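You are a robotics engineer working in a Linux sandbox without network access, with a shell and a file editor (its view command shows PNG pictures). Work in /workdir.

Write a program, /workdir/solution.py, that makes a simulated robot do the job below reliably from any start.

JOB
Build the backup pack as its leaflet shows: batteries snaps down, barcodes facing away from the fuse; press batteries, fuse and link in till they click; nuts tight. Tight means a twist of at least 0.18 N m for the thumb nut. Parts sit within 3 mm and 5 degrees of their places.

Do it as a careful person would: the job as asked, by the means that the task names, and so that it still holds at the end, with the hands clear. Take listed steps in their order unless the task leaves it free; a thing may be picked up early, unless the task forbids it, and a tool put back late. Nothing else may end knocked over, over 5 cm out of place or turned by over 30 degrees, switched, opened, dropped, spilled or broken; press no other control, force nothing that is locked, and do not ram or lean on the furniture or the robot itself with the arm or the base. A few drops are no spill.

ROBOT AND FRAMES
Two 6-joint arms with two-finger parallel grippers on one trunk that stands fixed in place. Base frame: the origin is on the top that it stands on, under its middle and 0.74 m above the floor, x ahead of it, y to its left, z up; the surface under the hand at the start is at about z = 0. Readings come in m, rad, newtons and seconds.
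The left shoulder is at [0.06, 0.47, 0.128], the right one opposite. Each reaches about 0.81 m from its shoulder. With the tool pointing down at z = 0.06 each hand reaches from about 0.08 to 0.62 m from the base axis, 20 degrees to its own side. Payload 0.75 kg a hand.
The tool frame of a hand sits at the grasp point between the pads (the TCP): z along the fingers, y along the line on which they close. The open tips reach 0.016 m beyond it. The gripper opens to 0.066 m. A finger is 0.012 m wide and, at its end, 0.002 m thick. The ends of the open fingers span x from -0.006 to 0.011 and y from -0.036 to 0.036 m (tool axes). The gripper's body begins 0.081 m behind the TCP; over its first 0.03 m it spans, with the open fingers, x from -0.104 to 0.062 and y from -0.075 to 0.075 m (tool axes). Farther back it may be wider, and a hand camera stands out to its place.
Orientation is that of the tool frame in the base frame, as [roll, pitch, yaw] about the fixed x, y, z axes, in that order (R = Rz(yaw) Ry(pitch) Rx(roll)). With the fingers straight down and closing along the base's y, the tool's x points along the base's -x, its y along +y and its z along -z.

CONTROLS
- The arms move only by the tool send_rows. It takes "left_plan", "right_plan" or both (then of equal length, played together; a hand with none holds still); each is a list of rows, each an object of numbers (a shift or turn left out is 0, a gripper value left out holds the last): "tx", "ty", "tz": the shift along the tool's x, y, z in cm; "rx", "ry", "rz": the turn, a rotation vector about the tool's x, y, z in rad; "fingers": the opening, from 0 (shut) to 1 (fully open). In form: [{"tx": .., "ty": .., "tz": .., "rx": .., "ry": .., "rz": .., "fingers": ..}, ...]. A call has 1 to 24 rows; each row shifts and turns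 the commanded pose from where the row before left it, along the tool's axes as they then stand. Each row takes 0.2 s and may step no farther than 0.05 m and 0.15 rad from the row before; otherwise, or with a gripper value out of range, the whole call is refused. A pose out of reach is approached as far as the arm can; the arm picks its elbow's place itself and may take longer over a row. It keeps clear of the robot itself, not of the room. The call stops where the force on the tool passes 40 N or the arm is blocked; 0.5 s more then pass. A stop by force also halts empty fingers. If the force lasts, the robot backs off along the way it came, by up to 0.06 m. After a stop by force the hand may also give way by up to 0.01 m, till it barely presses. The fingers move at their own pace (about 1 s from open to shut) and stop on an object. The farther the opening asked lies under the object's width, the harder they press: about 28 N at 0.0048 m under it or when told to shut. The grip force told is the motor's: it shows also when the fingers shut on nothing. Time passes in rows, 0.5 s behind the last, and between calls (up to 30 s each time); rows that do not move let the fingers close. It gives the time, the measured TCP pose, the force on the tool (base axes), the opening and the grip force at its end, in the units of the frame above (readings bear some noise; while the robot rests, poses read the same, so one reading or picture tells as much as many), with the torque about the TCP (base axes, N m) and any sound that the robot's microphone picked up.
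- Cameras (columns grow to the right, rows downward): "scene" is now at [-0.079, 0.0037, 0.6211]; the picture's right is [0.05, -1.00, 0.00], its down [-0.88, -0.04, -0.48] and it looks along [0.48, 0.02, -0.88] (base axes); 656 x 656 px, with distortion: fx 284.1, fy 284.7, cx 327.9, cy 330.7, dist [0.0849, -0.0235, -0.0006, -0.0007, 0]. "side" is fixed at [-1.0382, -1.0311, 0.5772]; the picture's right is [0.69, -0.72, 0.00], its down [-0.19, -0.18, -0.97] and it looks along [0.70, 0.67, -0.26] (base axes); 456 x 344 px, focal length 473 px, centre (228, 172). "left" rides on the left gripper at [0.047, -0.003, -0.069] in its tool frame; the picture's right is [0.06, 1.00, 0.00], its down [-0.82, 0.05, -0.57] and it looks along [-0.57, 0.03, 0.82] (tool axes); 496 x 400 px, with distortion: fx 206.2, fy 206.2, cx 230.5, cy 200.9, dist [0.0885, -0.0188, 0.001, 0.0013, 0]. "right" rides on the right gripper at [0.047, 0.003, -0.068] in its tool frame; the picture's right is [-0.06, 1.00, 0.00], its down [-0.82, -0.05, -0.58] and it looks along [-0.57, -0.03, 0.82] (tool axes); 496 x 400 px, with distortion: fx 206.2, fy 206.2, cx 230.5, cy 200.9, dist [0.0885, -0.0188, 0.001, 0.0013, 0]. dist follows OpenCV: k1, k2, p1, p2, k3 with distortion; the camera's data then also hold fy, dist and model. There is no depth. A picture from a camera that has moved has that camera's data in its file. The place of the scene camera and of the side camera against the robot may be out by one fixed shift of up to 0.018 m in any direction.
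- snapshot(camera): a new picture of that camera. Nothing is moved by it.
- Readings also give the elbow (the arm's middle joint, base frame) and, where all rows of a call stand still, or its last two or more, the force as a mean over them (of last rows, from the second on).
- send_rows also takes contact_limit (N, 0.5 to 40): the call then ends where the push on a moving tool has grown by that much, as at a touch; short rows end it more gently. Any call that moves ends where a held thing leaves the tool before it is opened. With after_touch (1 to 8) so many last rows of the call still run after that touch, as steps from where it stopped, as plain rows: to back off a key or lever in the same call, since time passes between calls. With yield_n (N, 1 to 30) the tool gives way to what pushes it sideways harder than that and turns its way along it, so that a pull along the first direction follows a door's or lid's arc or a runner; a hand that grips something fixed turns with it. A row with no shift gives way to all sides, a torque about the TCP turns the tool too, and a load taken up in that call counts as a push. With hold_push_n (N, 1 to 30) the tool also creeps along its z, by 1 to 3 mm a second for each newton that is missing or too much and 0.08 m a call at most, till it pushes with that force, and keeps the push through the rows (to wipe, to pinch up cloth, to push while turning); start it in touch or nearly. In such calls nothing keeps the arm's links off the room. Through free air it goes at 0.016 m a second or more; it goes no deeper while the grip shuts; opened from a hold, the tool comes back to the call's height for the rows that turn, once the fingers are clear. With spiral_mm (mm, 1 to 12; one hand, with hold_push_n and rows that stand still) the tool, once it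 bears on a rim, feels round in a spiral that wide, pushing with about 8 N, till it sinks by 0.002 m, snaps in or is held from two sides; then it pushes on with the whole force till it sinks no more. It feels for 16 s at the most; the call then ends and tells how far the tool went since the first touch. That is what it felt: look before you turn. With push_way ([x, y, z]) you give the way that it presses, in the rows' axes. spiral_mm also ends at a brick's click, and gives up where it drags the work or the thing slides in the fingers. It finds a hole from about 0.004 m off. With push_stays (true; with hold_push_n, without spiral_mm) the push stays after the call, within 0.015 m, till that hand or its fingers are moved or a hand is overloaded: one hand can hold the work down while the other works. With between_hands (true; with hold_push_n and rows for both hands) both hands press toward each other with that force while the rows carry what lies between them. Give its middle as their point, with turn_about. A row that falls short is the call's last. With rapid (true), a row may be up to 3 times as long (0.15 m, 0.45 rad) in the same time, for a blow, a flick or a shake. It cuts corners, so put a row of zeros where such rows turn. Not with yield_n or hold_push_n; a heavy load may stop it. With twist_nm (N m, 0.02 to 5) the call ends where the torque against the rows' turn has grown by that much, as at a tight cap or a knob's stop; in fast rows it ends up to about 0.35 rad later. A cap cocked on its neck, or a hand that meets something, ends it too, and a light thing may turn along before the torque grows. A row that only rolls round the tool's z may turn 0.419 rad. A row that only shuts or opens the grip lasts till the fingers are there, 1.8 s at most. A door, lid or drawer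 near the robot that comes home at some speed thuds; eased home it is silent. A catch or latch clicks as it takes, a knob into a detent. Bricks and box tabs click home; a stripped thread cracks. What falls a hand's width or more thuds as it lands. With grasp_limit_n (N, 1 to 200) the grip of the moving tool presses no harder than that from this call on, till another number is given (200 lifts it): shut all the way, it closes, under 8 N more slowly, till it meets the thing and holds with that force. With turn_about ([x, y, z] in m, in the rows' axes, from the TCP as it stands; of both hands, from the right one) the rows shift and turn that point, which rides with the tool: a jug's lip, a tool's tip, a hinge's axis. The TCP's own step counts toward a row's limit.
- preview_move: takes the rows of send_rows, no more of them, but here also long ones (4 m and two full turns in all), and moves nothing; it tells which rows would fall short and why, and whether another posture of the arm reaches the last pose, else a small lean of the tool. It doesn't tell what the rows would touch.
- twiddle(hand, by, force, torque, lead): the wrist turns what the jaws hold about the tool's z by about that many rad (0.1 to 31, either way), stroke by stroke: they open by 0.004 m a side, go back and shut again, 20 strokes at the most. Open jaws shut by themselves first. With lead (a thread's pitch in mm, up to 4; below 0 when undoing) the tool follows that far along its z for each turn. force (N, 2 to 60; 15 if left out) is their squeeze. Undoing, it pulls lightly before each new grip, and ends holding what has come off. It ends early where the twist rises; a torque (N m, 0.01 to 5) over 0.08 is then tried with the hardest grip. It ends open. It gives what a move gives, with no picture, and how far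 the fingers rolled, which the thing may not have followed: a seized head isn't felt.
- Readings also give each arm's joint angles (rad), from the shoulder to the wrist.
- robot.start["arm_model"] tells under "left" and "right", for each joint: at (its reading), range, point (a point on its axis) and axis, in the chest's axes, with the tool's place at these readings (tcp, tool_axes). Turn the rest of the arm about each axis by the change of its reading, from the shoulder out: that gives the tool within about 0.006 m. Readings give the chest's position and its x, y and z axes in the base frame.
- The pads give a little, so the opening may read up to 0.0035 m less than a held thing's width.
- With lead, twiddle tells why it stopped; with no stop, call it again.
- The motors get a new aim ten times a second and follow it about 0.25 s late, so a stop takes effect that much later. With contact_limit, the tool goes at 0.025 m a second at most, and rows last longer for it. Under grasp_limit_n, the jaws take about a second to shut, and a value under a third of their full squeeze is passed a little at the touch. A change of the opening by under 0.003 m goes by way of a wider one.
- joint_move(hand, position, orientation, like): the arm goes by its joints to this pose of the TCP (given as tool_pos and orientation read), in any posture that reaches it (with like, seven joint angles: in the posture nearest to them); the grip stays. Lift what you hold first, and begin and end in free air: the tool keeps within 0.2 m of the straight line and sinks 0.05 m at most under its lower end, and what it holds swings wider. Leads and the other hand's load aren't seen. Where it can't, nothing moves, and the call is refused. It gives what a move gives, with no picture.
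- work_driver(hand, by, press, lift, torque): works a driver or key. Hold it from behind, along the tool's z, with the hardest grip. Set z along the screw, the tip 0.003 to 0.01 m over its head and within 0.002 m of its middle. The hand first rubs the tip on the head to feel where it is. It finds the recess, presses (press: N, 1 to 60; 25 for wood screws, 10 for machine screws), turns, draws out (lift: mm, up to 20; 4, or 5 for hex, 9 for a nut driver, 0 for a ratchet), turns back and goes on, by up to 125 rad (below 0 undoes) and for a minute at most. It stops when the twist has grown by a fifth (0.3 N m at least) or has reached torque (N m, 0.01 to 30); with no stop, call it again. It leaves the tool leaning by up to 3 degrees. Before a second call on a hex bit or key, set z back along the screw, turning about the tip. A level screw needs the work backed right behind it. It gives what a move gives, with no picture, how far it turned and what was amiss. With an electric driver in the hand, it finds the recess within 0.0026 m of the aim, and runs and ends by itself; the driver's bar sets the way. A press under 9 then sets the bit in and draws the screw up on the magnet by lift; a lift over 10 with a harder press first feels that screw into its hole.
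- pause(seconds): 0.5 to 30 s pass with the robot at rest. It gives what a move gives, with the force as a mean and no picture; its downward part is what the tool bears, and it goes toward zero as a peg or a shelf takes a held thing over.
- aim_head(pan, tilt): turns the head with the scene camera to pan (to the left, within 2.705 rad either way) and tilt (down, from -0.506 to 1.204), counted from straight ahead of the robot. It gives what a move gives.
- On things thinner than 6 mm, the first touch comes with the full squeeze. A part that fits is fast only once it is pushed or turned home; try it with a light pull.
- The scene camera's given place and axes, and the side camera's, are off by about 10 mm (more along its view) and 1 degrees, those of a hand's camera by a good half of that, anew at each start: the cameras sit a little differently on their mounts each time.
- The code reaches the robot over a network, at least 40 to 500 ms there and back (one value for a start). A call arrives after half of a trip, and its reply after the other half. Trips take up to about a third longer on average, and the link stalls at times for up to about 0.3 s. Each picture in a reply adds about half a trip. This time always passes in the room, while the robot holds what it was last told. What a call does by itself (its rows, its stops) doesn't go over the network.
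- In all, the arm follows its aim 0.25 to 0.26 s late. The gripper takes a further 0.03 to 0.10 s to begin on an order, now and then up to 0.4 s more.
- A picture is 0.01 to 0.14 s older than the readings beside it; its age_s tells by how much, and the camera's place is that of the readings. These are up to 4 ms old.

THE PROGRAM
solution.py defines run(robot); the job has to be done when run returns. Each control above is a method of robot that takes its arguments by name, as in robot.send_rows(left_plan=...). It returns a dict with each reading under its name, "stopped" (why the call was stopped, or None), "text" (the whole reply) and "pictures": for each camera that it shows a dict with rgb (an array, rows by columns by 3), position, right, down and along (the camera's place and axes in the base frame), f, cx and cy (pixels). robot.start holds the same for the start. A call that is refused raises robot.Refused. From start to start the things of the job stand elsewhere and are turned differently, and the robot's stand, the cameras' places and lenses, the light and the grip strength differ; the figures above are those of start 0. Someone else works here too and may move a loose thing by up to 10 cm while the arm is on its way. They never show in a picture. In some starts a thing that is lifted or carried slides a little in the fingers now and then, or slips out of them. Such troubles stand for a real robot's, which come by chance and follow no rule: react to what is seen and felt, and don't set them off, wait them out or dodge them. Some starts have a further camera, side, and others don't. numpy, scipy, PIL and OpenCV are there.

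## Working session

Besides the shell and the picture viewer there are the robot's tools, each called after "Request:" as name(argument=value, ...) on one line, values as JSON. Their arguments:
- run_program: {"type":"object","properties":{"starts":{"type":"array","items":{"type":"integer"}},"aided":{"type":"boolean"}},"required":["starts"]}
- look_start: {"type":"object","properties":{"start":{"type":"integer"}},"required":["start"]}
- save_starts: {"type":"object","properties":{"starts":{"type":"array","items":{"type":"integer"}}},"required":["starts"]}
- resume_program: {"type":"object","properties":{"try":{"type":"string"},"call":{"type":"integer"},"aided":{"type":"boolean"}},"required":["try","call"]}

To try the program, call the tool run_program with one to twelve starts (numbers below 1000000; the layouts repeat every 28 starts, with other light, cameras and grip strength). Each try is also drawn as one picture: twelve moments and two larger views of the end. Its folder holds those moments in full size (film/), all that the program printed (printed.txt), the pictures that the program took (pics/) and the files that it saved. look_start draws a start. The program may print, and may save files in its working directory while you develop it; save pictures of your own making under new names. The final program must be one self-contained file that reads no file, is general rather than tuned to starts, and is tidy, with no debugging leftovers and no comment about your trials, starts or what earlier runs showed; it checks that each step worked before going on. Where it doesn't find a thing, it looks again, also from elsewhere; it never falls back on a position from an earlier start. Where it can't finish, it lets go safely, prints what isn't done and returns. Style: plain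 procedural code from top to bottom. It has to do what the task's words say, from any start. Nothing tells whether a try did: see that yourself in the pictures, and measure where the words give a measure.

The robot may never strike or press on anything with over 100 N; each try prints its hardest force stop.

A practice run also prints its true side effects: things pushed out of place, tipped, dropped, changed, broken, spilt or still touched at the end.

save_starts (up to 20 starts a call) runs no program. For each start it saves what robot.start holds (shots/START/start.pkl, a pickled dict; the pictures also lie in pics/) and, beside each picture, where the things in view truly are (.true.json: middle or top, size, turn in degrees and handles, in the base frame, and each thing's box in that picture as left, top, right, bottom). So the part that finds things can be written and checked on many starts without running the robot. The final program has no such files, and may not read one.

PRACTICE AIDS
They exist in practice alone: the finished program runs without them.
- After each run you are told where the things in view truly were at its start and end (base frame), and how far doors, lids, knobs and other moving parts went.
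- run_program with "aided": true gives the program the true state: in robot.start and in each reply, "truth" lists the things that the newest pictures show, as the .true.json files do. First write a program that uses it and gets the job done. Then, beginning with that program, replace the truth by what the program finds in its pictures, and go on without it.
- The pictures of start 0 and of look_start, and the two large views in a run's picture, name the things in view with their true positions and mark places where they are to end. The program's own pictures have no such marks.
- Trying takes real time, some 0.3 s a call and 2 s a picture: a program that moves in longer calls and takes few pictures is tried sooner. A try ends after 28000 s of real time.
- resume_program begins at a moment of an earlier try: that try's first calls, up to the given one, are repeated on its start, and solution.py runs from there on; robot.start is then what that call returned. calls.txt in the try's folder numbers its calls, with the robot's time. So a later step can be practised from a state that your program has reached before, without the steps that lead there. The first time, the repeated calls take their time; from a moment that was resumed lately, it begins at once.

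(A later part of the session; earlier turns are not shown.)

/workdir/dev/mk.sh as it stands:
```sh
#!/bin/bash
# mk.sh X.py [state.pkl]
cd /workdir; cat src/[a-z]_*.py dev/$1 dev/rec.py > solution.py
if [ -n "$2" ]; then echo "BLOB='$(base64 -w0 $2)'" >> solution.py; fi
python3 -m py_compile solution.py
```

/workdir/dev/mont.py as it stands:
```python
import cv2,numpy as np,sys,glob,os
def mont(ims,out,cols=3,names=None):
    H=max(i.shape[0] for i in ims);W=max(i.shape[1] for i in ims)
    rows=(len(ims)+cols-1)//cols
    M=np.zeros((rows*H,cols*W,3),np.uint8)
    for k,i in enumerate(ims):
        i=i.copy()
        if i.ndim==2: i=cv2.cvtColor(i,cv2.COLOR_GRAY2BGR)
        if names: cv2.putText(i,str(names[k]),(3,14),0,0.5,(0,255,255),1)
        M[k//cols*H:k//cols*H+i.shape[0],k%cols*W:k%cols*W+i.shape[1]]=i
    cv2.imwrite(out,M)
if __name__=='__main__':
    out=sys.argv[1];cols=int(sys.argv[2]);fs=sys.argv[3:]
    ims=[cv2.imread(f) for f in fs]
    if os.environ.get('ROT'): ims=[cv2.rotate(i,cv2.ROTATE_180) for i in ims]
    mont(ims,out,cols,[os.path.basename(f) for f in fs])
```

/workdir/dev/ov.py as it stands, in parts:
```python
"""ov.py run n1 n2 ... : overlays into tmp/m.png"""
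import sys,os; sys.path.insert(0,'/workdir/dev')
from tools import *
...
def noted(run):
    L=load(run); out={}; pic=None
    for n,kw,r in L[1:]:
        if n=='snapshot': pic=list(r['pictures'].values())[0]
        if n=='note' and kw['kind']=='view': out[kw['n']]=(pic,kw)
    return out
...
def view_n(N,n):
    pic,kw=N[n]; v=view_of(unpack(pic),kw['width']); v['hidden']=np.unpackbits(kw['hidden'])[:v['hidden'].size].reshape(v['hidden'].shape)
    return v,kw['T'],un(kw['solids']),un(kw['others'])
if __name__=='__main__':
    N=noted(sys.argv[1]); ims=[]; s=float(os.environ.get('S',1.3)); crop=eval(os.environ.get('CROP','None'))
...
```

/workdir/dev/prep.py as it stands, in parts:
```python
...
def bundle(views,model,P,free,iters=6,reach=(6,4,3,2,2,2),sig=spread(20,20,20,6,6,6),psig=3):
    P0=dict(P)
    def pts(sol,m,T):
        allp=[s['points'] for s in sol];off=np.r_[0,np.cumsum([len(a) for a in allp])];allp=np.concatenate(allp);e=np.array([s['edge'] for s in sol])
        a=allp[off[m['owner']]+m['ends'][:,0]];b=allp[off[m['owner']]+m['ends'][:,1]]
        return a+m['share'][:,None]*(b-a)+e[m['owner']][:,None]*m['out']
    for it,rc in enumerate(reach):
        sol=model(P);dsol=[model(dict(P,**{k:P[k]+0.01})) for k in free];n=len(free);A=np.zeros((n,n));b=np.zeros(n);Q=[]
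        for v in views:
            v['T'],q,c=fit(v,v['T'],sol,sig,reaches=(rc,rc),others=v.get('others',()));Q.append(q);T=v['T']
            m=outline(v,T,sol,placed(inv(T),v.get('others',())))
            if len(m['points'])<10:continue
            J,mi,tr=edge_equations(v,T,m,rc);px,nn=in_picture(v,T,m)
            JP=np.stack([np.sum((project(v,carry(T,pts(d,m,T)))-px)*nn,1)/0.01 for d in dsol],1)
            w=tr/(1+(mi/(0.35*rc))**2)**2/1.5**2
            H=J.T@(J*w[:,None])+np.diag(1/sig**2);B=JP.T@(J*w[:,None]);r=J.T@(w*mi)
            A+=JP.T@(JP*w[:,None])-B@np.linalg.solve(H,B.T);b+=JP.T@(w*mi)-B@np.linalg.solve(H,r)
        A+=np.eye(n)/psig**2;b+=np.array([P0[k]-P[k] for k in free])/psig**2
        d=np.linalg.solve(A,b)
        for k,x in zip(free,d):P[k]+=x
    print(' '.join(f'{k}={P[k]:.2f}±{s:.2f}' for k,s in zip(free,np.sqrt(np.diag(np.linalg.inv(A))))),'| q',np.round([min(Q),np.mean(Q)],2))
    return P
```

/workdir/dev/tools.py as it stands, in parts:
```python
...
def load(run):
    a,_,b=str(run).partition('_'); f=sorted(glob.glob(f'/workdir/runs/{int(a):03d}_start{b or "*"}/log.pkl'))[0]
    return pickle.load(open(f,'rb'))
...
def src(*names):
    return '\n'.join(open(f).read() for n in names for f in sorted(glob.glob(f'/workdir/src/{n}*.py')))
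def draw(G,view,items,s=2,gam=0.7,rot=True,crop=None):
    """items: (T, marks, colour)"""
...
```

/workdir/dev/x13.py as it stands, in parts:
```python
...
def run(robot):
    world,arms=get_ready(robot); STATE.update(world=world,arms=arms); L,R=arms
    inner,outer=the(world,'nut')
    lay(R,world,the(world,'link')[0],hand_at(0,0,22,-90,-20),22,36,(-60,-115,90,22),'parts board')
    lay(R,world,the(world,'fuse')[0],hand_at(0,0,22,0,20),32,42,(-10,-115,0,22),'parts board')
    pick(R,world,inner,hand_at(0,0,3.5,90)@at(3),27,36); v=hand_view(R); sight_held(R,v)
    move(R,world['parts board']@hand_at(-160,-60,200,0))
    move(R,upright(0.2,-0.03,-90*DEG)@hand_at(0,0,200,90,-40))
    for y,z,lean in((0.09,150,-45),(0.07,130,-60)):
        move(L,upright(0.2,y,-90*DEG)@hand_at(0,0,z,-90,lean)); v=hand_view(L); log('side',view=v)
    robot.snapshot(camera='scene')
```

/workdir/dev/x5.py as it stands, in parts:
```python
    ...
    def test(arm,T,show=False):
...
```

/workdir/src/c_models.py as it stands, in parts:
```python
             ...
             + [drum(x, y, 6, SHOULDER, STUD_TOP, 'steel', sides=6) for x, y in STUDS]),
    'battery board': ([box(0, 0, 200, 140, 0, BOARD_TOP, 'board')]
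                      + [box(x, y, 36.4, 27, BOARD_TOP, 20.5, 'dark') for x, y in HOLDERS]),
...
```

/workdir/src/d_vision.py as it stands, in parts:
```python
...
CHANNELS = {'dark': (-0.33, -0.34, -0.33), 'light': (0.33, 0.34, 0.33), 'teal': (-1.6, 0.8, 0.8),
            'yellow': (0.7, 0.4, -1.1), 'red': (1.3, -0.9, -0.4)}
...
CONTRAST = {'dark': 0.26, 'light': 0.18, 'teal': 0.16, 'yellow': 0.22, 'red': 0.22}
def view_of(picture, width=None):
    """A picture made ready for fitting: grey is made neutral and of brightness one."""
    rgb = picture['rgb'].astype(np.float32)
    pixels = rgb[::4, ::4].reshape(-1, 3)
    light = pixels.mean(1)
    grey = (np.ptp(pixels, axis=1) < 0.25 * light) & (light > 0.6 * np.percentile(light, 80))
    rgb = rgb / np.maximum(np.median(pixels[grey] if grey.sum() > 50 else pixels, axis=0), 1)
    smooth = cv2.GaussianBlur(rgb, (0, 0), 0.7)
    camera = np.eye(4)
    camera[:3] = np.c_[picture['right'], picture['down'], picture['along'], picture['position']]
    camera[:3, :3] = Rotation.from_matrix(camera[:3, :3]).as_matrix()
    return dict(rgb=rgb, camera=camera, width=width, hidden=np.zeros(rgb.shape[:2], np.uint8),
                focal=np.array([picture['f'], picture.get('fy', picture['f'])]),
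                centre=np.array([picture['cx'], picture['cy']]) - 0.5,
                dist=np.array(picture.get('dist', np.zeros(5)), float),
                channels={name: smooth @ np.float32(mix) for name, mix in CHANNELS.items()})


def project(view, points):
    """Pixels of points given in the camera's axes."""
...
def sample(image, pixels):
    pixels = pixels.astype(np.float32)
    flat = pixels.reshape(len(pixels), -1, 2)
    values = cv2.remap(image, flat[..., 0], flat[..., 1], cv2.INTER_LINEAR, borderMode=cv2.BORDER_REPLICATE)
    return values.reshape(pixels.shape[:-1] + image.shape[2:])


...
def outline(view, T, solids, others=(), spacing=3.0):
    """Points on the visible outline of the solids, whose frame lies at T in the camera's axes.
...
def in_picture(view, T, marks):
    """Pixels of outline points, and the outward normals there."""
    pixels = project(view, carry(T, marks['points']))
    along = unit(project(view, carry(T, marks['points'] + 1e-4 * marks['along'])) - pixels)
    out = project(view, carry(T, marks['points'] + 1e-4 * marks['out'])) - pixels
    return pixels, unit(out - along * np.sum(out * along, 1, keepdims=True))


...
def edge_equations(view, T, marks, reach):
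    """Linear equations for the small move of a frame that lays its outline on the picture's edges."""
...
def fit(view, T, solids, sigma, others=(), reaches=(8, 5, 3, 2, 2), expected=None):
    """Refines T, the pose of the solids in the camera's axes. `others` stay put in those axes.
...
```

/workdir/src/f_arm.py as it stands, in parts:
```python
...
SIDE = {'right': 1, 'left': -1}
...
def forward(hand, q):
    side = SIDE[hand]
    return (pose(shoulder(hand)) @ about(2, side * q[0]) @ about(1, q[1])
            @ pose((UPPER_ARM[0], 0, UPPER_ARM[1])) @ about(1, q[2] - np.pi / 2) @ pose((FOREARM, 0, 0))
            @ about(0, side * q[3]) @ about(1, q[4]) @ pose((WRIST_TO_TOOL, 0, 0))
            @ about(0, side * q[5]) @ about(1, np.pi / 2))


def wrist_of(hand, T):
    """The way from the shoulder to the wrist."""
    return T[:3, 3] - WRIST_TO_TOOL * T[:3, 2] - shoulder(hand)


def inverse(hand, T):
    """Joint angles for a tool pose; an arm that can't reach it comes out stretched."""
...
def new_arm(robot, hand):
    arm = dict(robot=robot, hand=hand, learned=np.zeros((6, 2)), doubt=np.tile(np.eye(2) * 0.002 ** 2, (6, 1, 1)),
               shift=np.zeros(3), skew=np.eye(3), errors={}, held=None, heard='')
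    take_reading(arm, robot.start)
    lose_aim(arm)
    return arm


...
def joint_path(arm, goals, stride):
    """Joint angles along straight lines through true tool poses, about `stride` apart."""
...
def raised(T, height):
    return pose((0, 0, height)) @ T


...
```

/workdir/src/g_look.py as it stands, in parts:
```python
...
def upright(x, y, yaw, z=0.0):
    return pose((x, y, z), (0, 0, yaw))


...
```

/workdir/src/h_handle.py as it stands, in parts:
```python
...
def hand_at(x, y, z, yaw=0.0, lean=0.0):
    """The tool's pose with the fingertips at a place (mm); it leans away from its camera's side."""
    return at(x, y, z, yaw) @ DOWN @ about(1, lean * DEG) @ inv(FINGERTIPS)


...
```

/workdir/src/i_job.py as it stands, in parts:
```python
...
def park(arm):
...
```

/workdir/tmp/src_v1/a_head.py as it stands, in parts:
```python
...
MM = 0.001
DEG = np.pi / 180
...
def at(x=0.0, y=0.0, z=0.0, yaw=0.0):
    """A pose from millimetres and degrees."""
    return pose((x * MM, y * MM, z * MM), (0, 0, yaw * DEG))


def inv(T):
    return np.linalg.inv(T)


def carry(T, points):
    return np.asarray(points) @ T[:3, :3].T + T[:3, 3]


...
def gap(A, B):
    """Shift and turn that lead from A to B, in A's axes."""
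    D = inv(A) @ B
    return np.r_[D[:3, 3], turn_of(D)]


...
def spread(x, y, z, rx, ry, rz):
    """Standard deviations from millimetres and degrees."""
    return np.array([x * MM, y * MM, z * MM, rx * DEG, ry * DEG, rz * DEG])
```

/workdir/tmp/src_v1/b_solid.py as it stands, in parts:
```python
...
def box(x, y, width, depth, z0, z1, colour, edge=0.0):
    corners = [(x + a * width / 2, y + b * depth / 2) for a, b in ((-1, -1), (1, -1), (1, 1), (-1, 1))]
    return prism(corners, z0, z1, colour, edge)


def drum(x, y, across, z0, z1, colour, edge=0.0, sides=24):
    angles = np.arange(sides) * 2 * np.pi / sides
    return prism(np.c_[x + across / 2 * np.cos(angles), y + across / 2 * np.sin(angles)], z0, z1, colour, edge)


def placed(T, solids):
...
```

View /workdir/tmp/m.png

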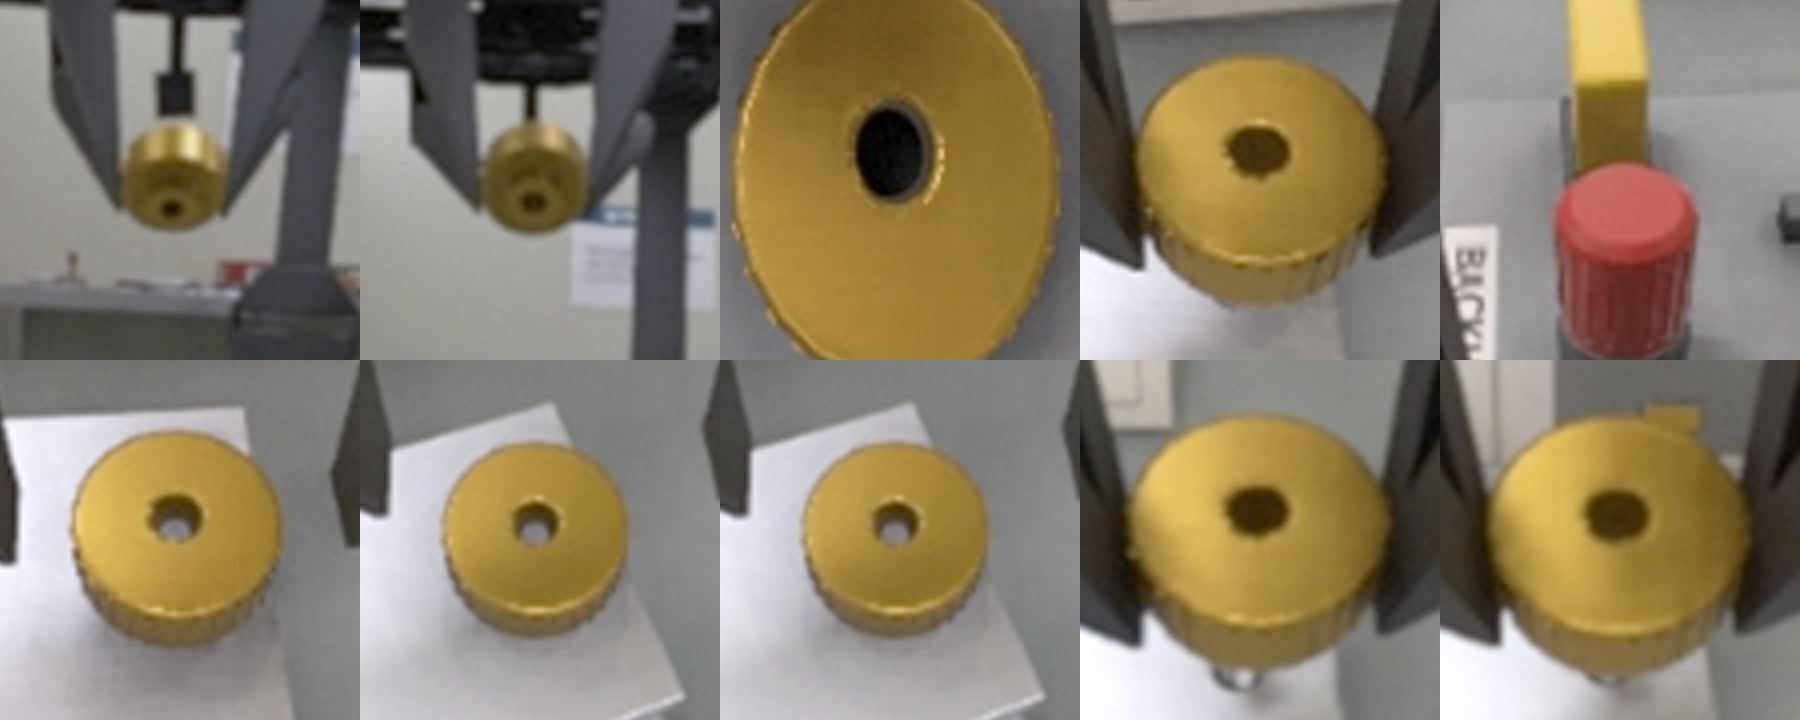

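```bash
cd /workdir; cat > dev/b5.py <<'E'
import sys; sys.path.insert(0,'/workdir/dev')
from ov import *
CHANNELS['bore']=tuple(-x for x in CHANNELS['yellow']); CONTRAST['bore']=0.18
def models(P):
    g=type('g',(),P)
    PARTS={
    'battery':[box(0,0,g.bw,g.bd,g.bz,48.5,'teal',g.be),box(-12,-7.8,4,3,g.bz-0.5,47,'stripe'),box(0,0,22,10,0,g.bz,'snaps')],
    'plate':[box(0,0,g.pw,g.pd,0,g.pt,'light',0.5),box(0,g.hy,g.hw,g.hd,g.pt,g.hh,'dark',g.he)],
    'nut':[drum(0,0,g.nd,g.nz,g.nh,'yellow',g.ne),drum(0,0,g.nk,0,g.nz,'yellow'),drum(0,0,g.no,g.nh,g.nh+0.1,'bore',sides=12)],
    'fuse':[box(0,0,g.fw,g.fd,g.fz,g.fh,'yellow',g.fe),box(0,0,g.gw,g.gd,0,g.fz,'yellow')],
    'link':[drum(0,0,g.ld,g.lz,g.lh,'red',g.le),drum(0,0,g.kd,0,g.lz,'yellow',1)]}
    ST={'base':[box(0,0,210,140,0,g.deck,'light',g.de),box(g.fsx,g.fsy,g.fsw,g.fsd,g.deck,g.fsh,'dark'),drum(g.lsx,g.lsy,g.lsd,g.deck,g.lsh,'dark')]
        +[box(x,y,g.sw,g.sd,g.deck,g.sh,'dark') for y in(g.y1,g.y2) for x in(g.sx,0,-g.sx)]
        +[drum(x,20,12,g.deck,70.6,'steel',sides=6) for x in(82,-82)]+[drum(x,20,6,70.6,85,'steel',sides=6) for x in(82,-82)],
    'battery board':[box(0,0,200,140,0,8,'board')]+[box(x,y,g.ow,g.od,8,g.oh,'dark') for y in(35,-20) for x in(60,0,-60)],
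    'parts board':[box(0,0,200,140,0,8,'board'),box(-70,-32,g.qw,g.qd,8,g.qh,'dark'),drum(-18,-32,g.rd,8,g.rh,'dark')]+[box(x,g.ry,g.rw,g.rl,8,16,'dark') for x in(g.rx,-g.rx)]}
    return PARTS,ST
P=dict(bw=26.1,bd=16.9,bz=3,be=1.9,pw=192,pd=54,pt=4,hy=0,hw=59.6,hd=14,hh=23,he=2,nd=26.5,nz=5,nh=15,ne=0.8,nk=13,no=6.6,fw=31.8,fd=13.8,fz=12,fh=34,fe=2,gw=26,gd=10,ld=22,lz=13,lh=37,le=2,kd=14,
 deck=22,de=2.5,fsx=-40,fsy=-49,fsw=34.7,fsd=18.2,fsh=31.8,lsx=40,lsy=-49,lsd=23.1,lsh=33.7,sw=35.1,sd=25.6,sh=33.7,y1=41,y2=-1,sx=44,ow=36.4,od=27,oh=20.5,qw=36.4,qd=19.8,qh=16.5,rd=24.2,rh=19,rx=50,ry=33,rw=8,rl=62,
 py=32.7,pz=16,n1=30,n2=77,ny=-32,bsy=0,bsz=0,psz=70.6,bbz=8)
def assemble(M,P,v):
    PARTS,ST=M; S=list(ST[v['stand']]) if v['stand'] else []
    for kind,T in v['parts']:
        T=T.copy()
        if v['stand']=='parts board':
            if kind=='plate': T=at(0,P['py'],P['pz'])
            if kind=='nut': T=at(P['n1'] if T[0,3]<0.05 else P['n2'],P['ny'],8)
        if v['stand']=='battery board': T[2,3]=P['bbz']*MM
        if v['stand']=='base':
            if kind=='battery': T[:3,3]=np.array([np.round(T[0,3]/.044)*P['sx'],(P['y1'] if T[1,3]>0.02 else P['y2'])+P['bsy'],22+P['bsz']])*MM
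            if kind=='plate': T=v.get('plate',T).copy(); T[2,3]=P['psz']*MM
            if kind=='nut' and T[2,3]>0.05: S+=[dict(s,colour='clutter') for s in placed(T,PARTS[kind])]; continue
        S+=placed(T,PARTS[kind])
    return S
def collect(runs,test,every=1):
    V=[]
    for run in runs:
        N=noted(run); got=[]
        for n,(pic,kw) in N.items():
            w=kw['what']
            if test(w,kw): got.append(n)
        for n in got[::every]:
            v,T,so,ot=view_n(N,n); w=N[n][1]['what']; v['channels']['bore']=-v['channels']['yellow']
            v.update(T=T,others=ot,parts=N[n][1]['parts'],stand=w[1] if w[0]=='sight' else None,name=f'{run}:{n}'); V.append(v)
    return V
def pts(sol,m):
    allp=[s['points'] for s in sol];off=np.r_[0,np.cumsum([len(a) for a in allp])];allp=np.concatenate(allp);e=np.array([s['edge'] for s in sol])
    a=allp[off[m['owner']]+m['ends'][:,0]];b=allp[off[m['owner']]+m['ends'][:,1]]
    return a+m['share'][:,None]*(b-a)+e[m['owner']][:,None]*m['out']
def bundle(V,P,free,reach=(4,3,2,2,2),sig=spread(20,20,20,6,6,6),psig=2):
    P0=dict(P); free=free.split()
    for rc in reach:
        M=models(P); dP=[dict(P,**{k:P[k]+0.01}) for k in free]; dM=[models(p) for p in dP]; n=len(free);A=np.zeros((n,n));b=np.zeros(n);Q=[];B0=[]
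        for v in V:
            sol=assemble(M,P,v)
            v['T'],q,c=fit(v,v['T'],sol,sig,reaches=(rc,rc),others=v['others']);Q.append(q);T=v['T']
            m=outline(v,T,sol,placed(inv(T),v['others']))
            if len(m['points'])<10:continue
            J,mi,tr=edge_equations(v,T,m,rc);px,nn=in_picture(v,T,m); J=np.c_[J,np.ones(len(J))]
            JP=np.stack([np.sum((project(v,carry(T,pts(assemble(d,p,v),m)))-px)*nn,1)/0.01 for d,p in zip(dM,dP)],1)
            w=tr/(1+(mi/(0.4*rc))**2)**2/1.5**2
            H=J.T@(J*w[:,None])+np.diag(1/np.r_[sig,0.15]**2);B=JP.T@(J*w[:,None]);r=J.T@(w*mi)
            A+=JP.T@(JP*w[:,None])-B@np.linalg.solve(H,B.T);b+=JP.T@(w*mi)-B@np.linalg.solve(H,r)
        A+=np.eye(n)/psig**2;b+=np.array([P0[k]-P[k] for k in free])/psig**2
        d=np.linalg.solve(A,b)
        for k,x in zip(free,d):P[k]+=x
    print(len(V),' '.join(f'{k}={P[k]:.2f}±{s:.2f}' for k,s in zip(free,np.sqrt(np.diag(np.linalg.inv(A))))),'| q',np.round([min(Q),np.mean(Q)],2),flush=True)
def show(V,P,f='m',C=3,s=1.4,crop=None):
    M=models(P); ims=[]
    for v in V:
        h=v['hidden'].copy(); m=outline(v,v['T'],assemble(M,P,v),placed(inv(v['T']),v['others'])); v['hidden'][:]=0
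        ims.append(draw(globals(),v,[(v['T'],m,(0,255,0))],s=s,crop=crop)); v['hidden']=h
    mont(ims,f'/workdir/tmp/{f}.png',C,[v['name'] for v in V])
RUNS=['20_%d'%n for n in(1,2,5,7,12,19,26,27)]
if __name__=='__main__':
    if sys.argv[1]=='a':
        V=collect(RUNS,lambda w,kw:w[:2]==('sight','base') and w[2]>0.7 and all(k=='battery' for k,_ in kw['parts']),3)
        bundle(V,P,'bw bd be de deck fsx fsy fsw fsd fsh lsx lsy lsd lsh sw sd sh y1 y2 sx bsy bsz')
        V=collect(RUNS,lambda w,kw:w[:2]==('sight','battery board') and w[2]>0.6,3)
        bundle(V,P,'bw bd be ow od oh')
    else:
        V=collect(RUNS,lambda w,kw:w[:2]==('sight','parts board') and w[2]>0.6)+collect(['21_0'],lambda w,kw:w[:2]==('sight','parts board') and w[2]>0.7 and w[3]>190)
        bundle(V,P,'pw pd pt hy hw hd hh he nd nz nh ne no fw fd fh fz fe ld lz lh le qw qd qh rd rh rx ry rw rl py pz n1 n2 ny',reach=(6,5,4,3,2,2,2))
        show(V[::len(V)//6][:6],P)
E
(python3 dev/b5.py a > tmp/a.txt &  python3 dev/b5.py b; wait); cat tmp/a.txt
```

```text
22 pw=192.03±0.73 pd=53.77±0.25 pt=1.92±0.53 hy=-0.02±0.11 hw=59.40±0.38 hd=13.39±0.39 hh=19.74±0.56 he=1.46±0.62 nd=26.87±0.15 nz=4.68±0.39 nh=14.73±0.31 ne=0.24±0.30 no=6.37±0.12 fw=31.97±0.75 fd=13.86±0.16 fh=34.27±0.62 fz=11.18±1.09 fe=2.10±1.29 ld=21.92±0.14 lz=11.15±0.69 lh=36.82±0.59 le=2.41±0.94 qw=35.69±0.45 qd=19.83±0.24 qh=16.08±0.69 rd=23.83±0.19 rh=19.00±2.00 rx=50.18±0.22 ry=33.32±0.45 rw=7.46±0.20 rl=60.19±0.81 py=33.10±0.23 pz=19.28±0.60 n1=30.06±0.15 n2=77.02±0.30 ny=-31.95±0.07 | q [0.62 0.85]
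44 bw=25.67±0.16 bd=16.97±0.11 be=0.90±0.25 de=2.08±0.25 deck=20.55±0.65 fsx=-40.05±0.09 fsy=-48.92±0.08 fsw=34.78±0.14 fsd=18.22±0.09 fsh=30.42±0.69 lsx=40.12±0.08 lsy=-48.92±0.09 lsd=23.08±0.10 lsh=32.58±0.69 sw=35.17±0.06 sd=25.71±0.04 sh=32.42±0.65 y1=41.34±0.06 y2=-0.79±0.05 sx=44.15±0.05 bsy=-0.14±0.07 bsz=-2.29±0.66 | q [0.73 0.85]
24 bw=25.89±0.08 bd=16.94±0.05 be=1.98±0.14 ow=36.33±0.07 od=27.00±0.06 oh=19.99±0.15 | q [0.64 0.78]
```

View /workdir/tmp/m.png

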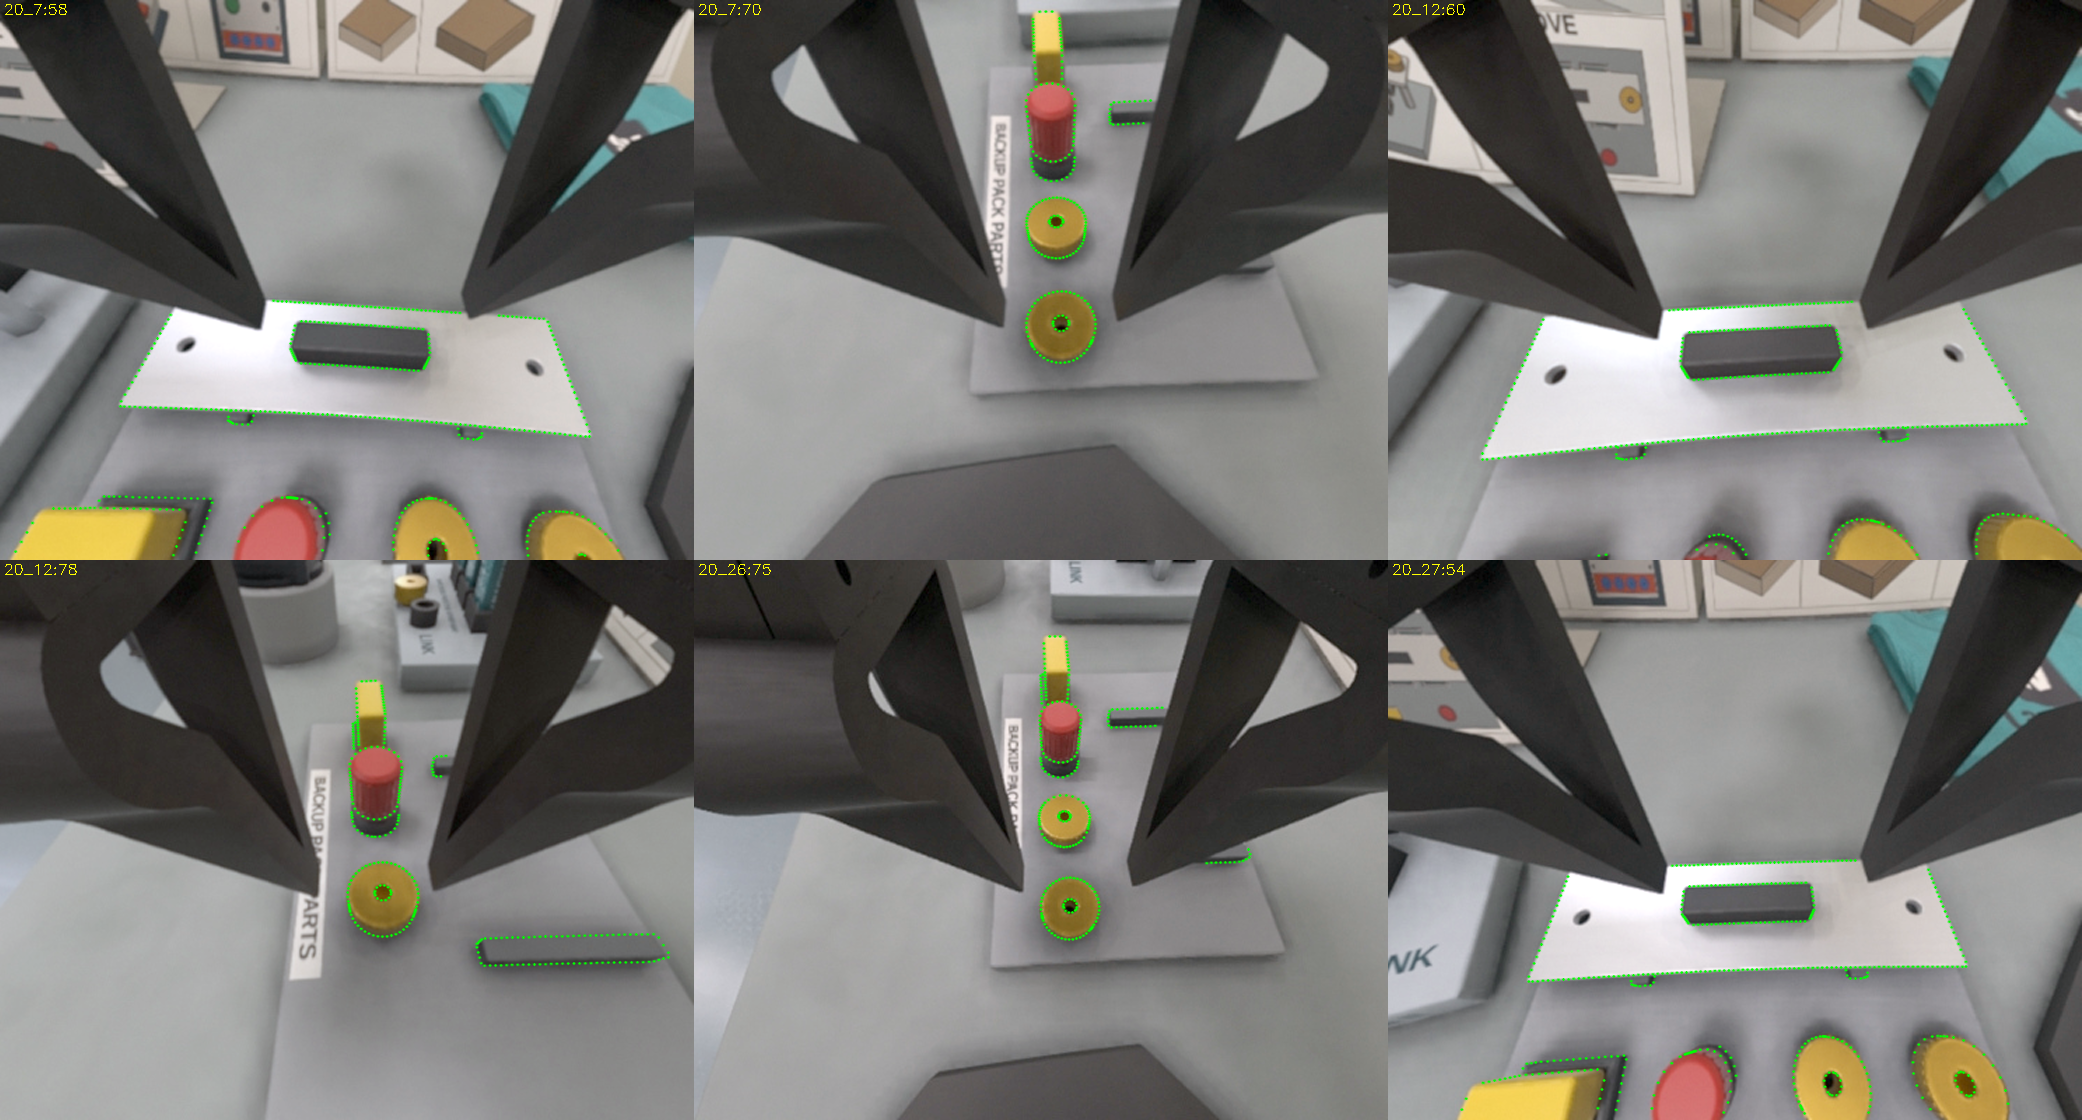

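```bash
cd /workdir; cat > dev/u1.py <<'E'
from b5 import *
ims=[]
def unwrap(v,T):
    eye=inv(T)[:3,3]; out=[]
    z=np.linspace(50,-2,156)
    for axis,half,other in((1,8.5,13),(0,13,8.5)):
        s=np.sign(eye[axis]); u=np.linspace(-other,other,int(other*6))*(1 if (axis==1)==(s<0) else -1); U,Z=np.meshgrid(u,z)
        p=np.zeros(U.shape+(3,)); p[...,axis]=s*half; p[...,1-axis]=U; p[...,2]=Z
        i=sample(v['rgb'],project(v,carry(T,p*MM))); out.append(i)
    i=np.hstack(out); t=(i@np.float32(CHANNELS['teal']))/(i.mean(2)+0.15)
    a=(np.clip(i[:,:,::-1]*0.5,0,1)**0.7*255).astype(np.uint8); b=np.dstack([np.clip(t*255,0,255).astype(np.uint8)]*3)
    return cv2.resize(np.vstack([a,b]),None,fx=1.5,fy=1.5)
for run in('20_26','20_7','20_12','20_27'):
    N=noted(run); k=0
    for n,(pic,kw) in N.items():
        if kw['what'][:2]==('part','battery') and kw['what'][2]>0.8 and k<4:
            v,T,so,ot=view_n(N,n); ims.append(unwrap(v,T)); k+=1
mont(ims,'/workdir/tmp/m.png',8)
E
cd dev; python3 u1.py
```

```text
(no output)
```

View /workdir/tmp/m.png

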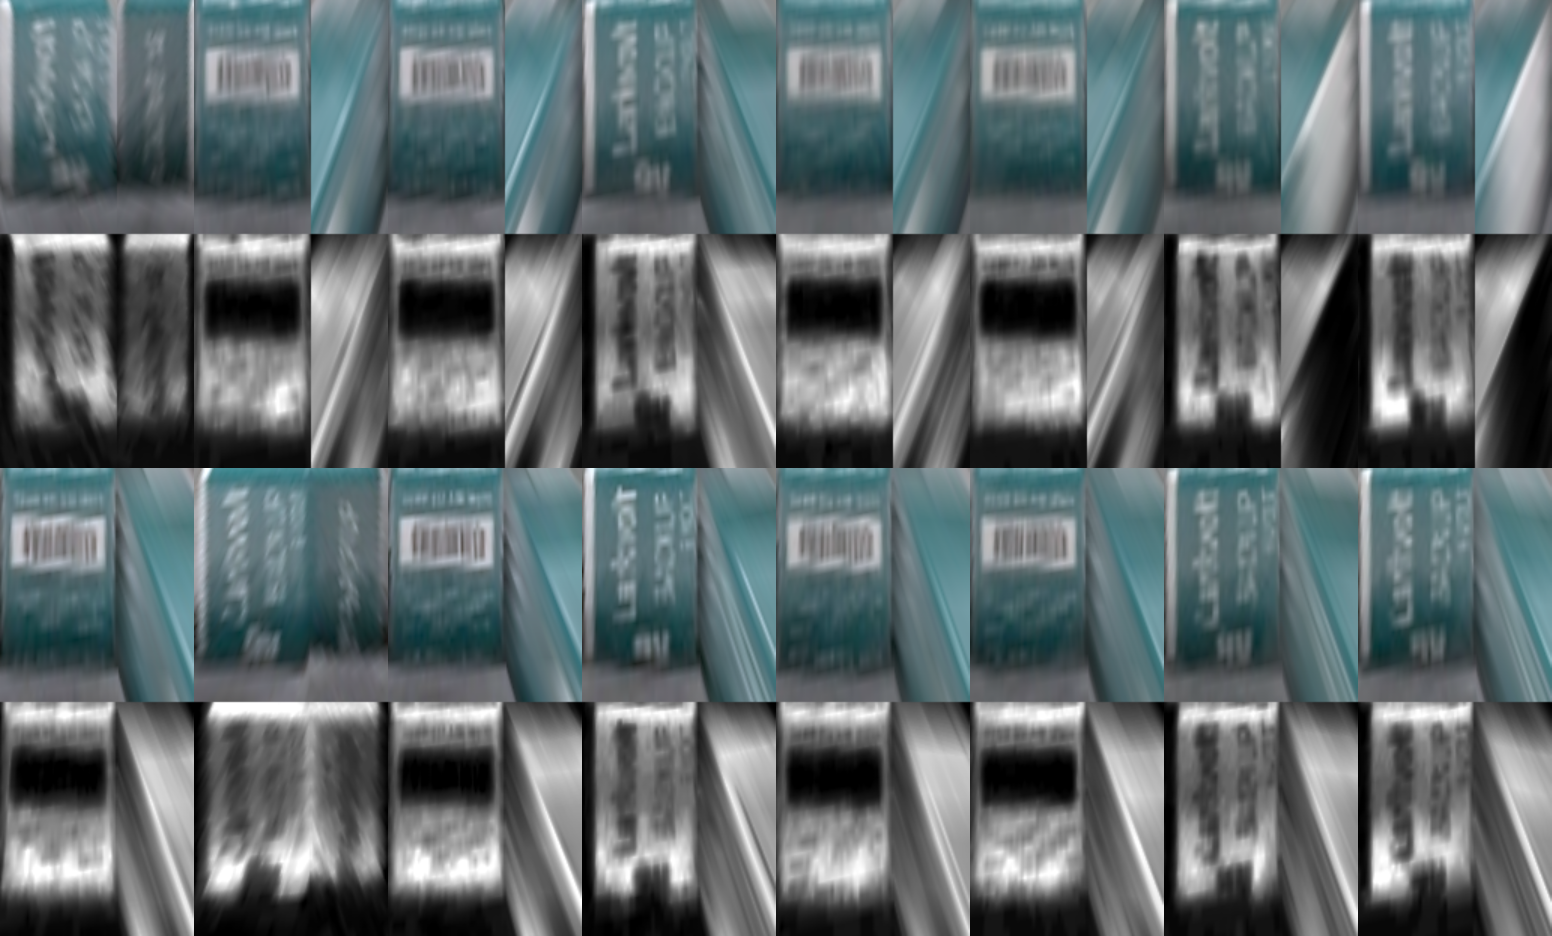

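```bash
cd /workdir; cat > dev/x14.py <<'E'

def run(robot):
    arms=[new_arm(robot,h) for h in('left','right')]
    for a in arms: park(a)
    rng=np.random.default_rng(1); out=[]
    for k in range(900):
        arm=arms[k%2]; hand=arm['hand']; s=-SIDE[hand]
        while True:
            if k%6<4:
                r=rng.uniform(0.09,0.22); a=rng.uniform(-2.0,0.1); x,y=0.06+r*np.cos(a),s*(0.47+r*np.sin(a))
            else:
                r=rng.uniform(0.05,0.17); a=rng.uniform(-0.5,1.8); x,y=r*np.cos(a),s*r*np.sin(a)
            lean=rng.choice([0,rng.uniform(-50,50)],p=[0.3,0.7])
            T=upright(x,y,0)@hand_at(0,0,rng.choice([rng.uniform(8,50),rng.uniform(50,150)],p=[0.7,0.3]),rng.uniform(-180,180),lean)
            q=inverse(hand,T)
            if np.linalg.norm(wrist_of(hand,T))<0.59 and abs(q[5])<2.9 and 0.2<q[4]<2.15 and q[2]<3.05 and q[1]>-1.75 and abs(q[3])<2.9 and abs(q[0])<2.6: break
        path=joint_path(arm,[raised(T,0.05),T],0.2); n=len(path)
        if n>24: path=[path[int(i)] for i in np.linspace(0,n-1,24)]
        rows=[]; A=arm['aim']
        for qq in path:
            B=forward(hand,qq); g=gap(A,B); A=B
            rows.append(dict(zip(('tx','ty','tz','rx','ry','rz'),(g*[100,100,100,1,1,1]).tolist())))
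        w=rng.choice([0.4,0.6,1.0]); rows[0]['fingers']=float(w)
        try: t=robot._r.preview_move(**{hand+'_plan':rows})['text']
        except robot.Refused as e: t='REFUSED '+str(e)
        out.append((hand,T,w,len(rows),t))
    _pk.dump(out,open('prev.pkl','wb'))
E
dev/mk.sh x14.py
```

```text
(no output)
```

Request:
run_program(starts=[0], aided=true)

```text
start 0: the program ran to its end; ended at 55 s after 904 calls; force stops 0; side effects: none; picture: runs/022_start0/film.png
truly, at the start (base frame, m): backup pack base middle [0.157, 0.02, 0.043], turned -89.0 degrees; clamp plate middle [0.167, -0.235, 0.028], turned -88.0 degrees; backup battery middle [0.196, 0.346, 0.032], turned -94.0 degrees; backup battery middle [0.191, 0.286, 0.032], turned 86.0 degrees; backup battery middle [0.186, 0.226, 0.032], turned -94.0 degrees; backup battery middle [0.141, 0.35, 0.032], turned 86.0 degrees; backup battery middle [0.136, 0.29, 0.032], turned -94.0 degrees; backup battery middle [0.131, 0.23, 0.032], turned -94.0 degrees; thumb nut middle [0.103, -0.267, 0.016], turned 92.0 degrees; thumb nut middle [0.105, -0.314, 0.016], turned 92.0 degrees; fuse carrier middle [0.1, -0.167, 0.025], turned -88.0 degrees; link plug middle [0.102, -0.219, 0.027], turned 92.0 degrees; backup pack leaflet middle [0.366, -0.003, 0.133], turned -91.0 degrees; yellow t-shirt middle [0.315, 0.52, 0.011], its own corners (two of the hem, then the upper outer ends) [[0.435, 0.543, 0.013], [0.433, 0.478, 0.009], [0.347, 0.449, 0.009], [0.348, 0.592, 0.011]], the middle of its top edge [0.44, 0.522, 0.008], 27% lying open; vacuum head leaflet middle [0.621, 0.02, 0.133], turned -90.0 degrees; clamp board middle [0.134, -0.236, 0.009], turned -88.0 degrees
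truly, at the end (base frame, m): backup pack base middle [0.157, 0.02, 0.043], turned -89.0 degrees; clamp plate middle [0.167, -0.235, 0.028], turned -88.0 degrees; backup battery middle [0.196, 0.346, 0.032], turned -94.0 degrees; backup battery middle [0.191, 0.286, 0.032], turned 86.0 degrees; backup battery middle [0.186, 0.226, 0.032], turned -94.0 degrees; backup battery middle [0.141, 0.35, 0.032], turned 86.0 degrees; backup battery middle [0.136, 0.29, 0.032], turned -94.0 degrees; backup battery middle [0.131, 0.23, 0.032], turned -94.0 degrees; thumb nut middle [0.103, -0.267, 0.016], turned 92.0 degrees; thumb nut middle [0.105, -0.314, 0.016], turned 92.0 degrees; fuse carrier middle [0.1, -0.167, 0.025], turned -88.0 degrees; link plug middle [0.102, -0.219, 0.027], turned 92.0 degrees; battery board middle [0.156, 0.289, 0.011], turned -94.0 degrees; clamp board middle [0.134, -0.236, 0.009], turned -88.0 degrees; teal t-shirt middle [0.366, -0.48, 0.011], its own corners (two of the hem, then the upper outer ends) [[0.485, -0.457, 0.013], [0.483, -0.522, 0.009], [0.397, -0.551, 0.009], [0.398, -0.408, 0.011]], the middle of its top edge [0.491, -0.478, 0.008], 28% lying open; yellow t-shirt middle [0.315, 0.52, 0.011], its own corners (two of the hem, then the upper outer ends) [[0.435, 0.543, 0.013], [0.433, 0.478, 0.009], [0.347, 0.449, 0.009], [0.348, 0.592, 0.011]], the middle of its top edge [0.44, 0.522, 0.008], 27% lying open
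```

```bash
cd /workdir; cat > dev/p1.py <<'E'
from tools import *
import re,collections
exec(src('a','b','c','d','e','f'))
D=pickle.load(open('/workdir/runs/022_start0/prev.pkl','rb'))
c=collections.Counter(re.sub(r'[\d.]+(, [\d.]+)*','N',t.split('\n',1)[-1] if t.startswith('clock') else t)[:260] for *_,t in D)
for k,v in c.most_common(9): print(v,repr(k))
print([t for *_,t in D if 'short' in t][0])
E
cd dev; python3 p1.py
```

```text
518 'every row is in reach'
121 "right hand would fall short: row N (row N: the arm would meet the robot's body; short by N m and N rad; no clear posture reaches the last pose from here)"
114 "left hand would fall short: row N (row N: the arm would meet the robot's body; short by N m and N rad; no clear posture reaches the last pose from here)"
23 "left hand would fall short: row N (row N: the arm would meet the robot's body; short by N m and N rad; no clear posture reaches the last pose from here; it does with the tool turned by [N] rad about the base axes)"
21 "left hand would fall short: row N (row N: the arm would meet the robot's body; short by N m and N rad; no clear posture reaches the last pose from here; it does with the tool turned by [N, -N] rad about the base axes)"
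19 "right hand would fall short: row N (row N: the arm would meet the robot's body; short by N m and N rad; no clear posture reaches the last pose from here; it does with the tool turned by [-N] rad about the base axes)"
16 "left hand would fall short: row N (row N: the arm would meet the robot's body; short by N m and N rad; no clear posture reaches the last pose from here; it does with the tool turned by [-N] rad about the base axes)"
16 "right hand would fall short: row N (row N: the arm would meet the robot's body; short by N m and N rad; no clear posture reaches the last pose from here; it does with the tool turned by [-N, -N] rad about the base axes)"
15 "left hand would fall short: row N (row N: the arm would meet the robot's body; short by N m and N rad; no clear posture reaches the last pose from here; it does with the tool turned by [-N, -N] rad about the base axes)"
right hand would fall short: row 6, 7 (row 6: the arm would meet the robot's body; short by 0.008 m and 0.035 rad; no clear posture reaches the last pose from here)
```

```bash
cd /workdir; cat > dev/p2.py <<'E'
from tools import *
import re
from scipy.optimize import differential_evolution
exec(src('a','b','c','d','e','f'))
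D=pickle.load(open('/workdir/runs/022_start0/prev.pkl','rb'))
T=np.array([d[1] for d in D]); side=np.array([SIDE[d[0]] for d in D]); ok=np.array(['every row' in d[4] for d in D])
short=np.array([0 if o else float((re.findall(r'short by ([\d.]+) m',d[4]) or [0])[0]) for o,d in zip(ok,D)])
near=np.arange(len(D))%6<4
def pts(P): return np.einsum('nij,kj->nki',T[:,:3,:3],P)+T[:,None,:3,3]
def model(p,cx,cy,sel):
    # finger tips, rail ends, camera box, small camera, wrist
    P=np.array([[3,33,16],[3,-33,16],[0,75,-90],[0,-75,-90],[-80,0,-95],[47,0,-69],[0,0,-130],[0,0,-200],[0,45,-35],[0,-45,-35]])*MM
    r=np.array([p[0],p[0],p[1],p[1],p[2],p[3],p[4],p[5],p[6],p[6]])
    W=pts(P)[sel]; d=np.hypot(W[...,0]-cx,W[...,1]-cy[sel][:,None])-r
    return d
for name,sel,cx,cy in(('shoulder',near,0.06,-0.47*side),('pole',~near,0.0,0*side)):
    print(name,sel.sum(),ok[sel].mean())
    r=np.hypot(T[:,0,3]-cx,T[:,1,3]-cy); vert=T[:,2,2]<-0.9999
    for lo in np.arange(0.05,0.22,0.01):
        m=sel&(r>lo)&(r<=lo+0.01)
        if m.any(): print('  r %.2f'%lo,'vert %d/%d'%(ok[m&vert].sum(),(m&vert).sum()),'lean %d/%d'%(ok[m&~vert].sum(),(m&~vert).sum()),end=';')
    def loss(p):
        d=model(p,cx,cy,sel).min(1); return np.log1p(np.exp(-d*np.where(ok[sel],1,-1)/0.003)).mean()
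    res=differential_evolution(loss,[(0,0.2)]*7,seed=0,tol=1e-3,maxiter=80); d=model(res.x,cx,cy,sel); dm=d.min(1)
    print('\n',res.x*1000,res.fun,'wrong',((dm>0)!=ok[sel]).sum(),'which',np.bincount(d.argmin(1)[np.abs(dm)<0.01],minlength=10))
    print(' bad but clear',np.sort(dm[~ok[sel]])[-8:]*1000,' ok but hit',np.sort(dm[ok[sel]])[:8]*1000)
E
cd dev; python3 p2.py
```

```text
shoulder 600 0.54
  r 0.08 vert 0/0 lean 0/5;  r 0.09 vert 2/11 lean 4/28;  r 0.10 vert 4/14 lean 8/22;  r 0.11 vert 5/18 lean 8/37;  r 0.12 vert 4/18 lean 12/36;  r 0.13 vert 3/13 lean 8/37;  r 0.14 vert 6/17 lean 10/32;  r 0.15 vert 11/16 lean 8/23;  r 0.16 vert 7/16 lean 18/32;  r 0.17 vert 8/9 lean 21/29;  r 0.18 vert 6/6 lean 31/34;  r 0.19 vert 16/16 lean 33/36;  r 0.20 vert 8/8 lean 31/35;  r 0.21 vert 13/13 lean 27/27;
 [106.0983  92.5919  49.5357  78.7547  37.9114  86.5634  96.0427] 1.2221894274178573 wrong 113 which [18 13 23 27  2  7  0  6  0  0]
 bad but clear [20.0074 20.3414 22.6    23.1818 24.8552 32.7135 35.5009 44.1956]  ok but hit [-75.7777 -63.1397 -59.2441 -58.1429 -53.7536 -48.3611 -45.6876 -45.2484]
pole 300 0.6466666666666666
  r 0.05 vert 1/7 lean 0/15;  r 0.06 vert 1/15 lean 2/17;  r 0.07 vert 0/7 lean 7/19;  r 0.08 vert 4/6 lean 14/23;  r 0.09 vert 7/8 lean 7/13;  r 0.10 vert 3/3 lean 19/20;  r 0.11 vert 9/10 lean 11/13;  r 0.12 vert 5/5 lean 16/21;  r 0.13 vert 4/4 lean 9/14;  r 0.14 vert 10/10 lean 11/11;  r 0.15 vert 12/12 lean 19/20;  r 0.16 vert 5/5 lean 14/14;  r 0.17 vert 0/0 lean 3/3;  r 0.18 vert 0/0 lean 1/1;
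 [56.6445 19.9345 45.1899 35.4274 63.2645  9.8328 41.645 ] 0.3418156454632012 wrong 31 which [17 13  5  2  8  4  8  0  1  1]
 bad but clear [ 5.8039  8.4379 10.1486 10.7199 11.98   16.4393 16.8988 23.118 ]  ok but hit [-31.3101 -18.8373 -15.2246 -12.218   -9.514   -9.5033  -6.8895  -6.3503]
```

```bash
cd /workdir; cat > dev/p3.py <<'E'
exec(open('p2.py').read().split('def model')[0])
ims=[]
for name,sel,cx,cy in(('shoulder',near,0.06,-0.47*side),('pole',~near,0.0,0*side)):
  for what in('xy','rz','ryaw'):
    I=np.full((560,620,3),255,np.uint8)
    for k in np.where(sel)[0]:
        M=T[k]; s=-side[k]; x,y=M[0,3]-cx,(M[1,3]-cy[k])*s; r=np.hypot(x,y); c=(0,160,0) if ok[k] else (0,0,255); lean=np.arccos(-M[2,2])/DEG
        if lean>12: continue
        cam=np.array([M[0,0],M[1,0]*s]); rel=np.arctan2(cam[1],cam[0])-np.arctan2(y,x); rel=(rel+np.pi)%(2*np.pi)-np.pi
        if what=='xy': p=np.array([200+x*1600,(120 if name=='shoulder' else 380)-y*1600]); q=p+cam*[12,-12]; cv2.line(I,tuple(p.astype(int)),tuple(q.astype(int)),c,1)
        elif what=='rz': p=np.array([r*2600,540-M[2,3]*3000])
        else: p=np.array([r*2600,280-rel*85])
        cv2.circle(I,tuple(p.astype(int)),3,c,-1)
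    if what!='xy':
        for r in(0.05,0.1,0.15,0.2): cv2.line(I,(int(r*2600),0),(int(r*2600),560),(200,200,200),1)
    ims.append(I)
mont(ims,'../tmp/m.png',3)
E
cd dev; python3 p3.py
```

```text
(no output)
```

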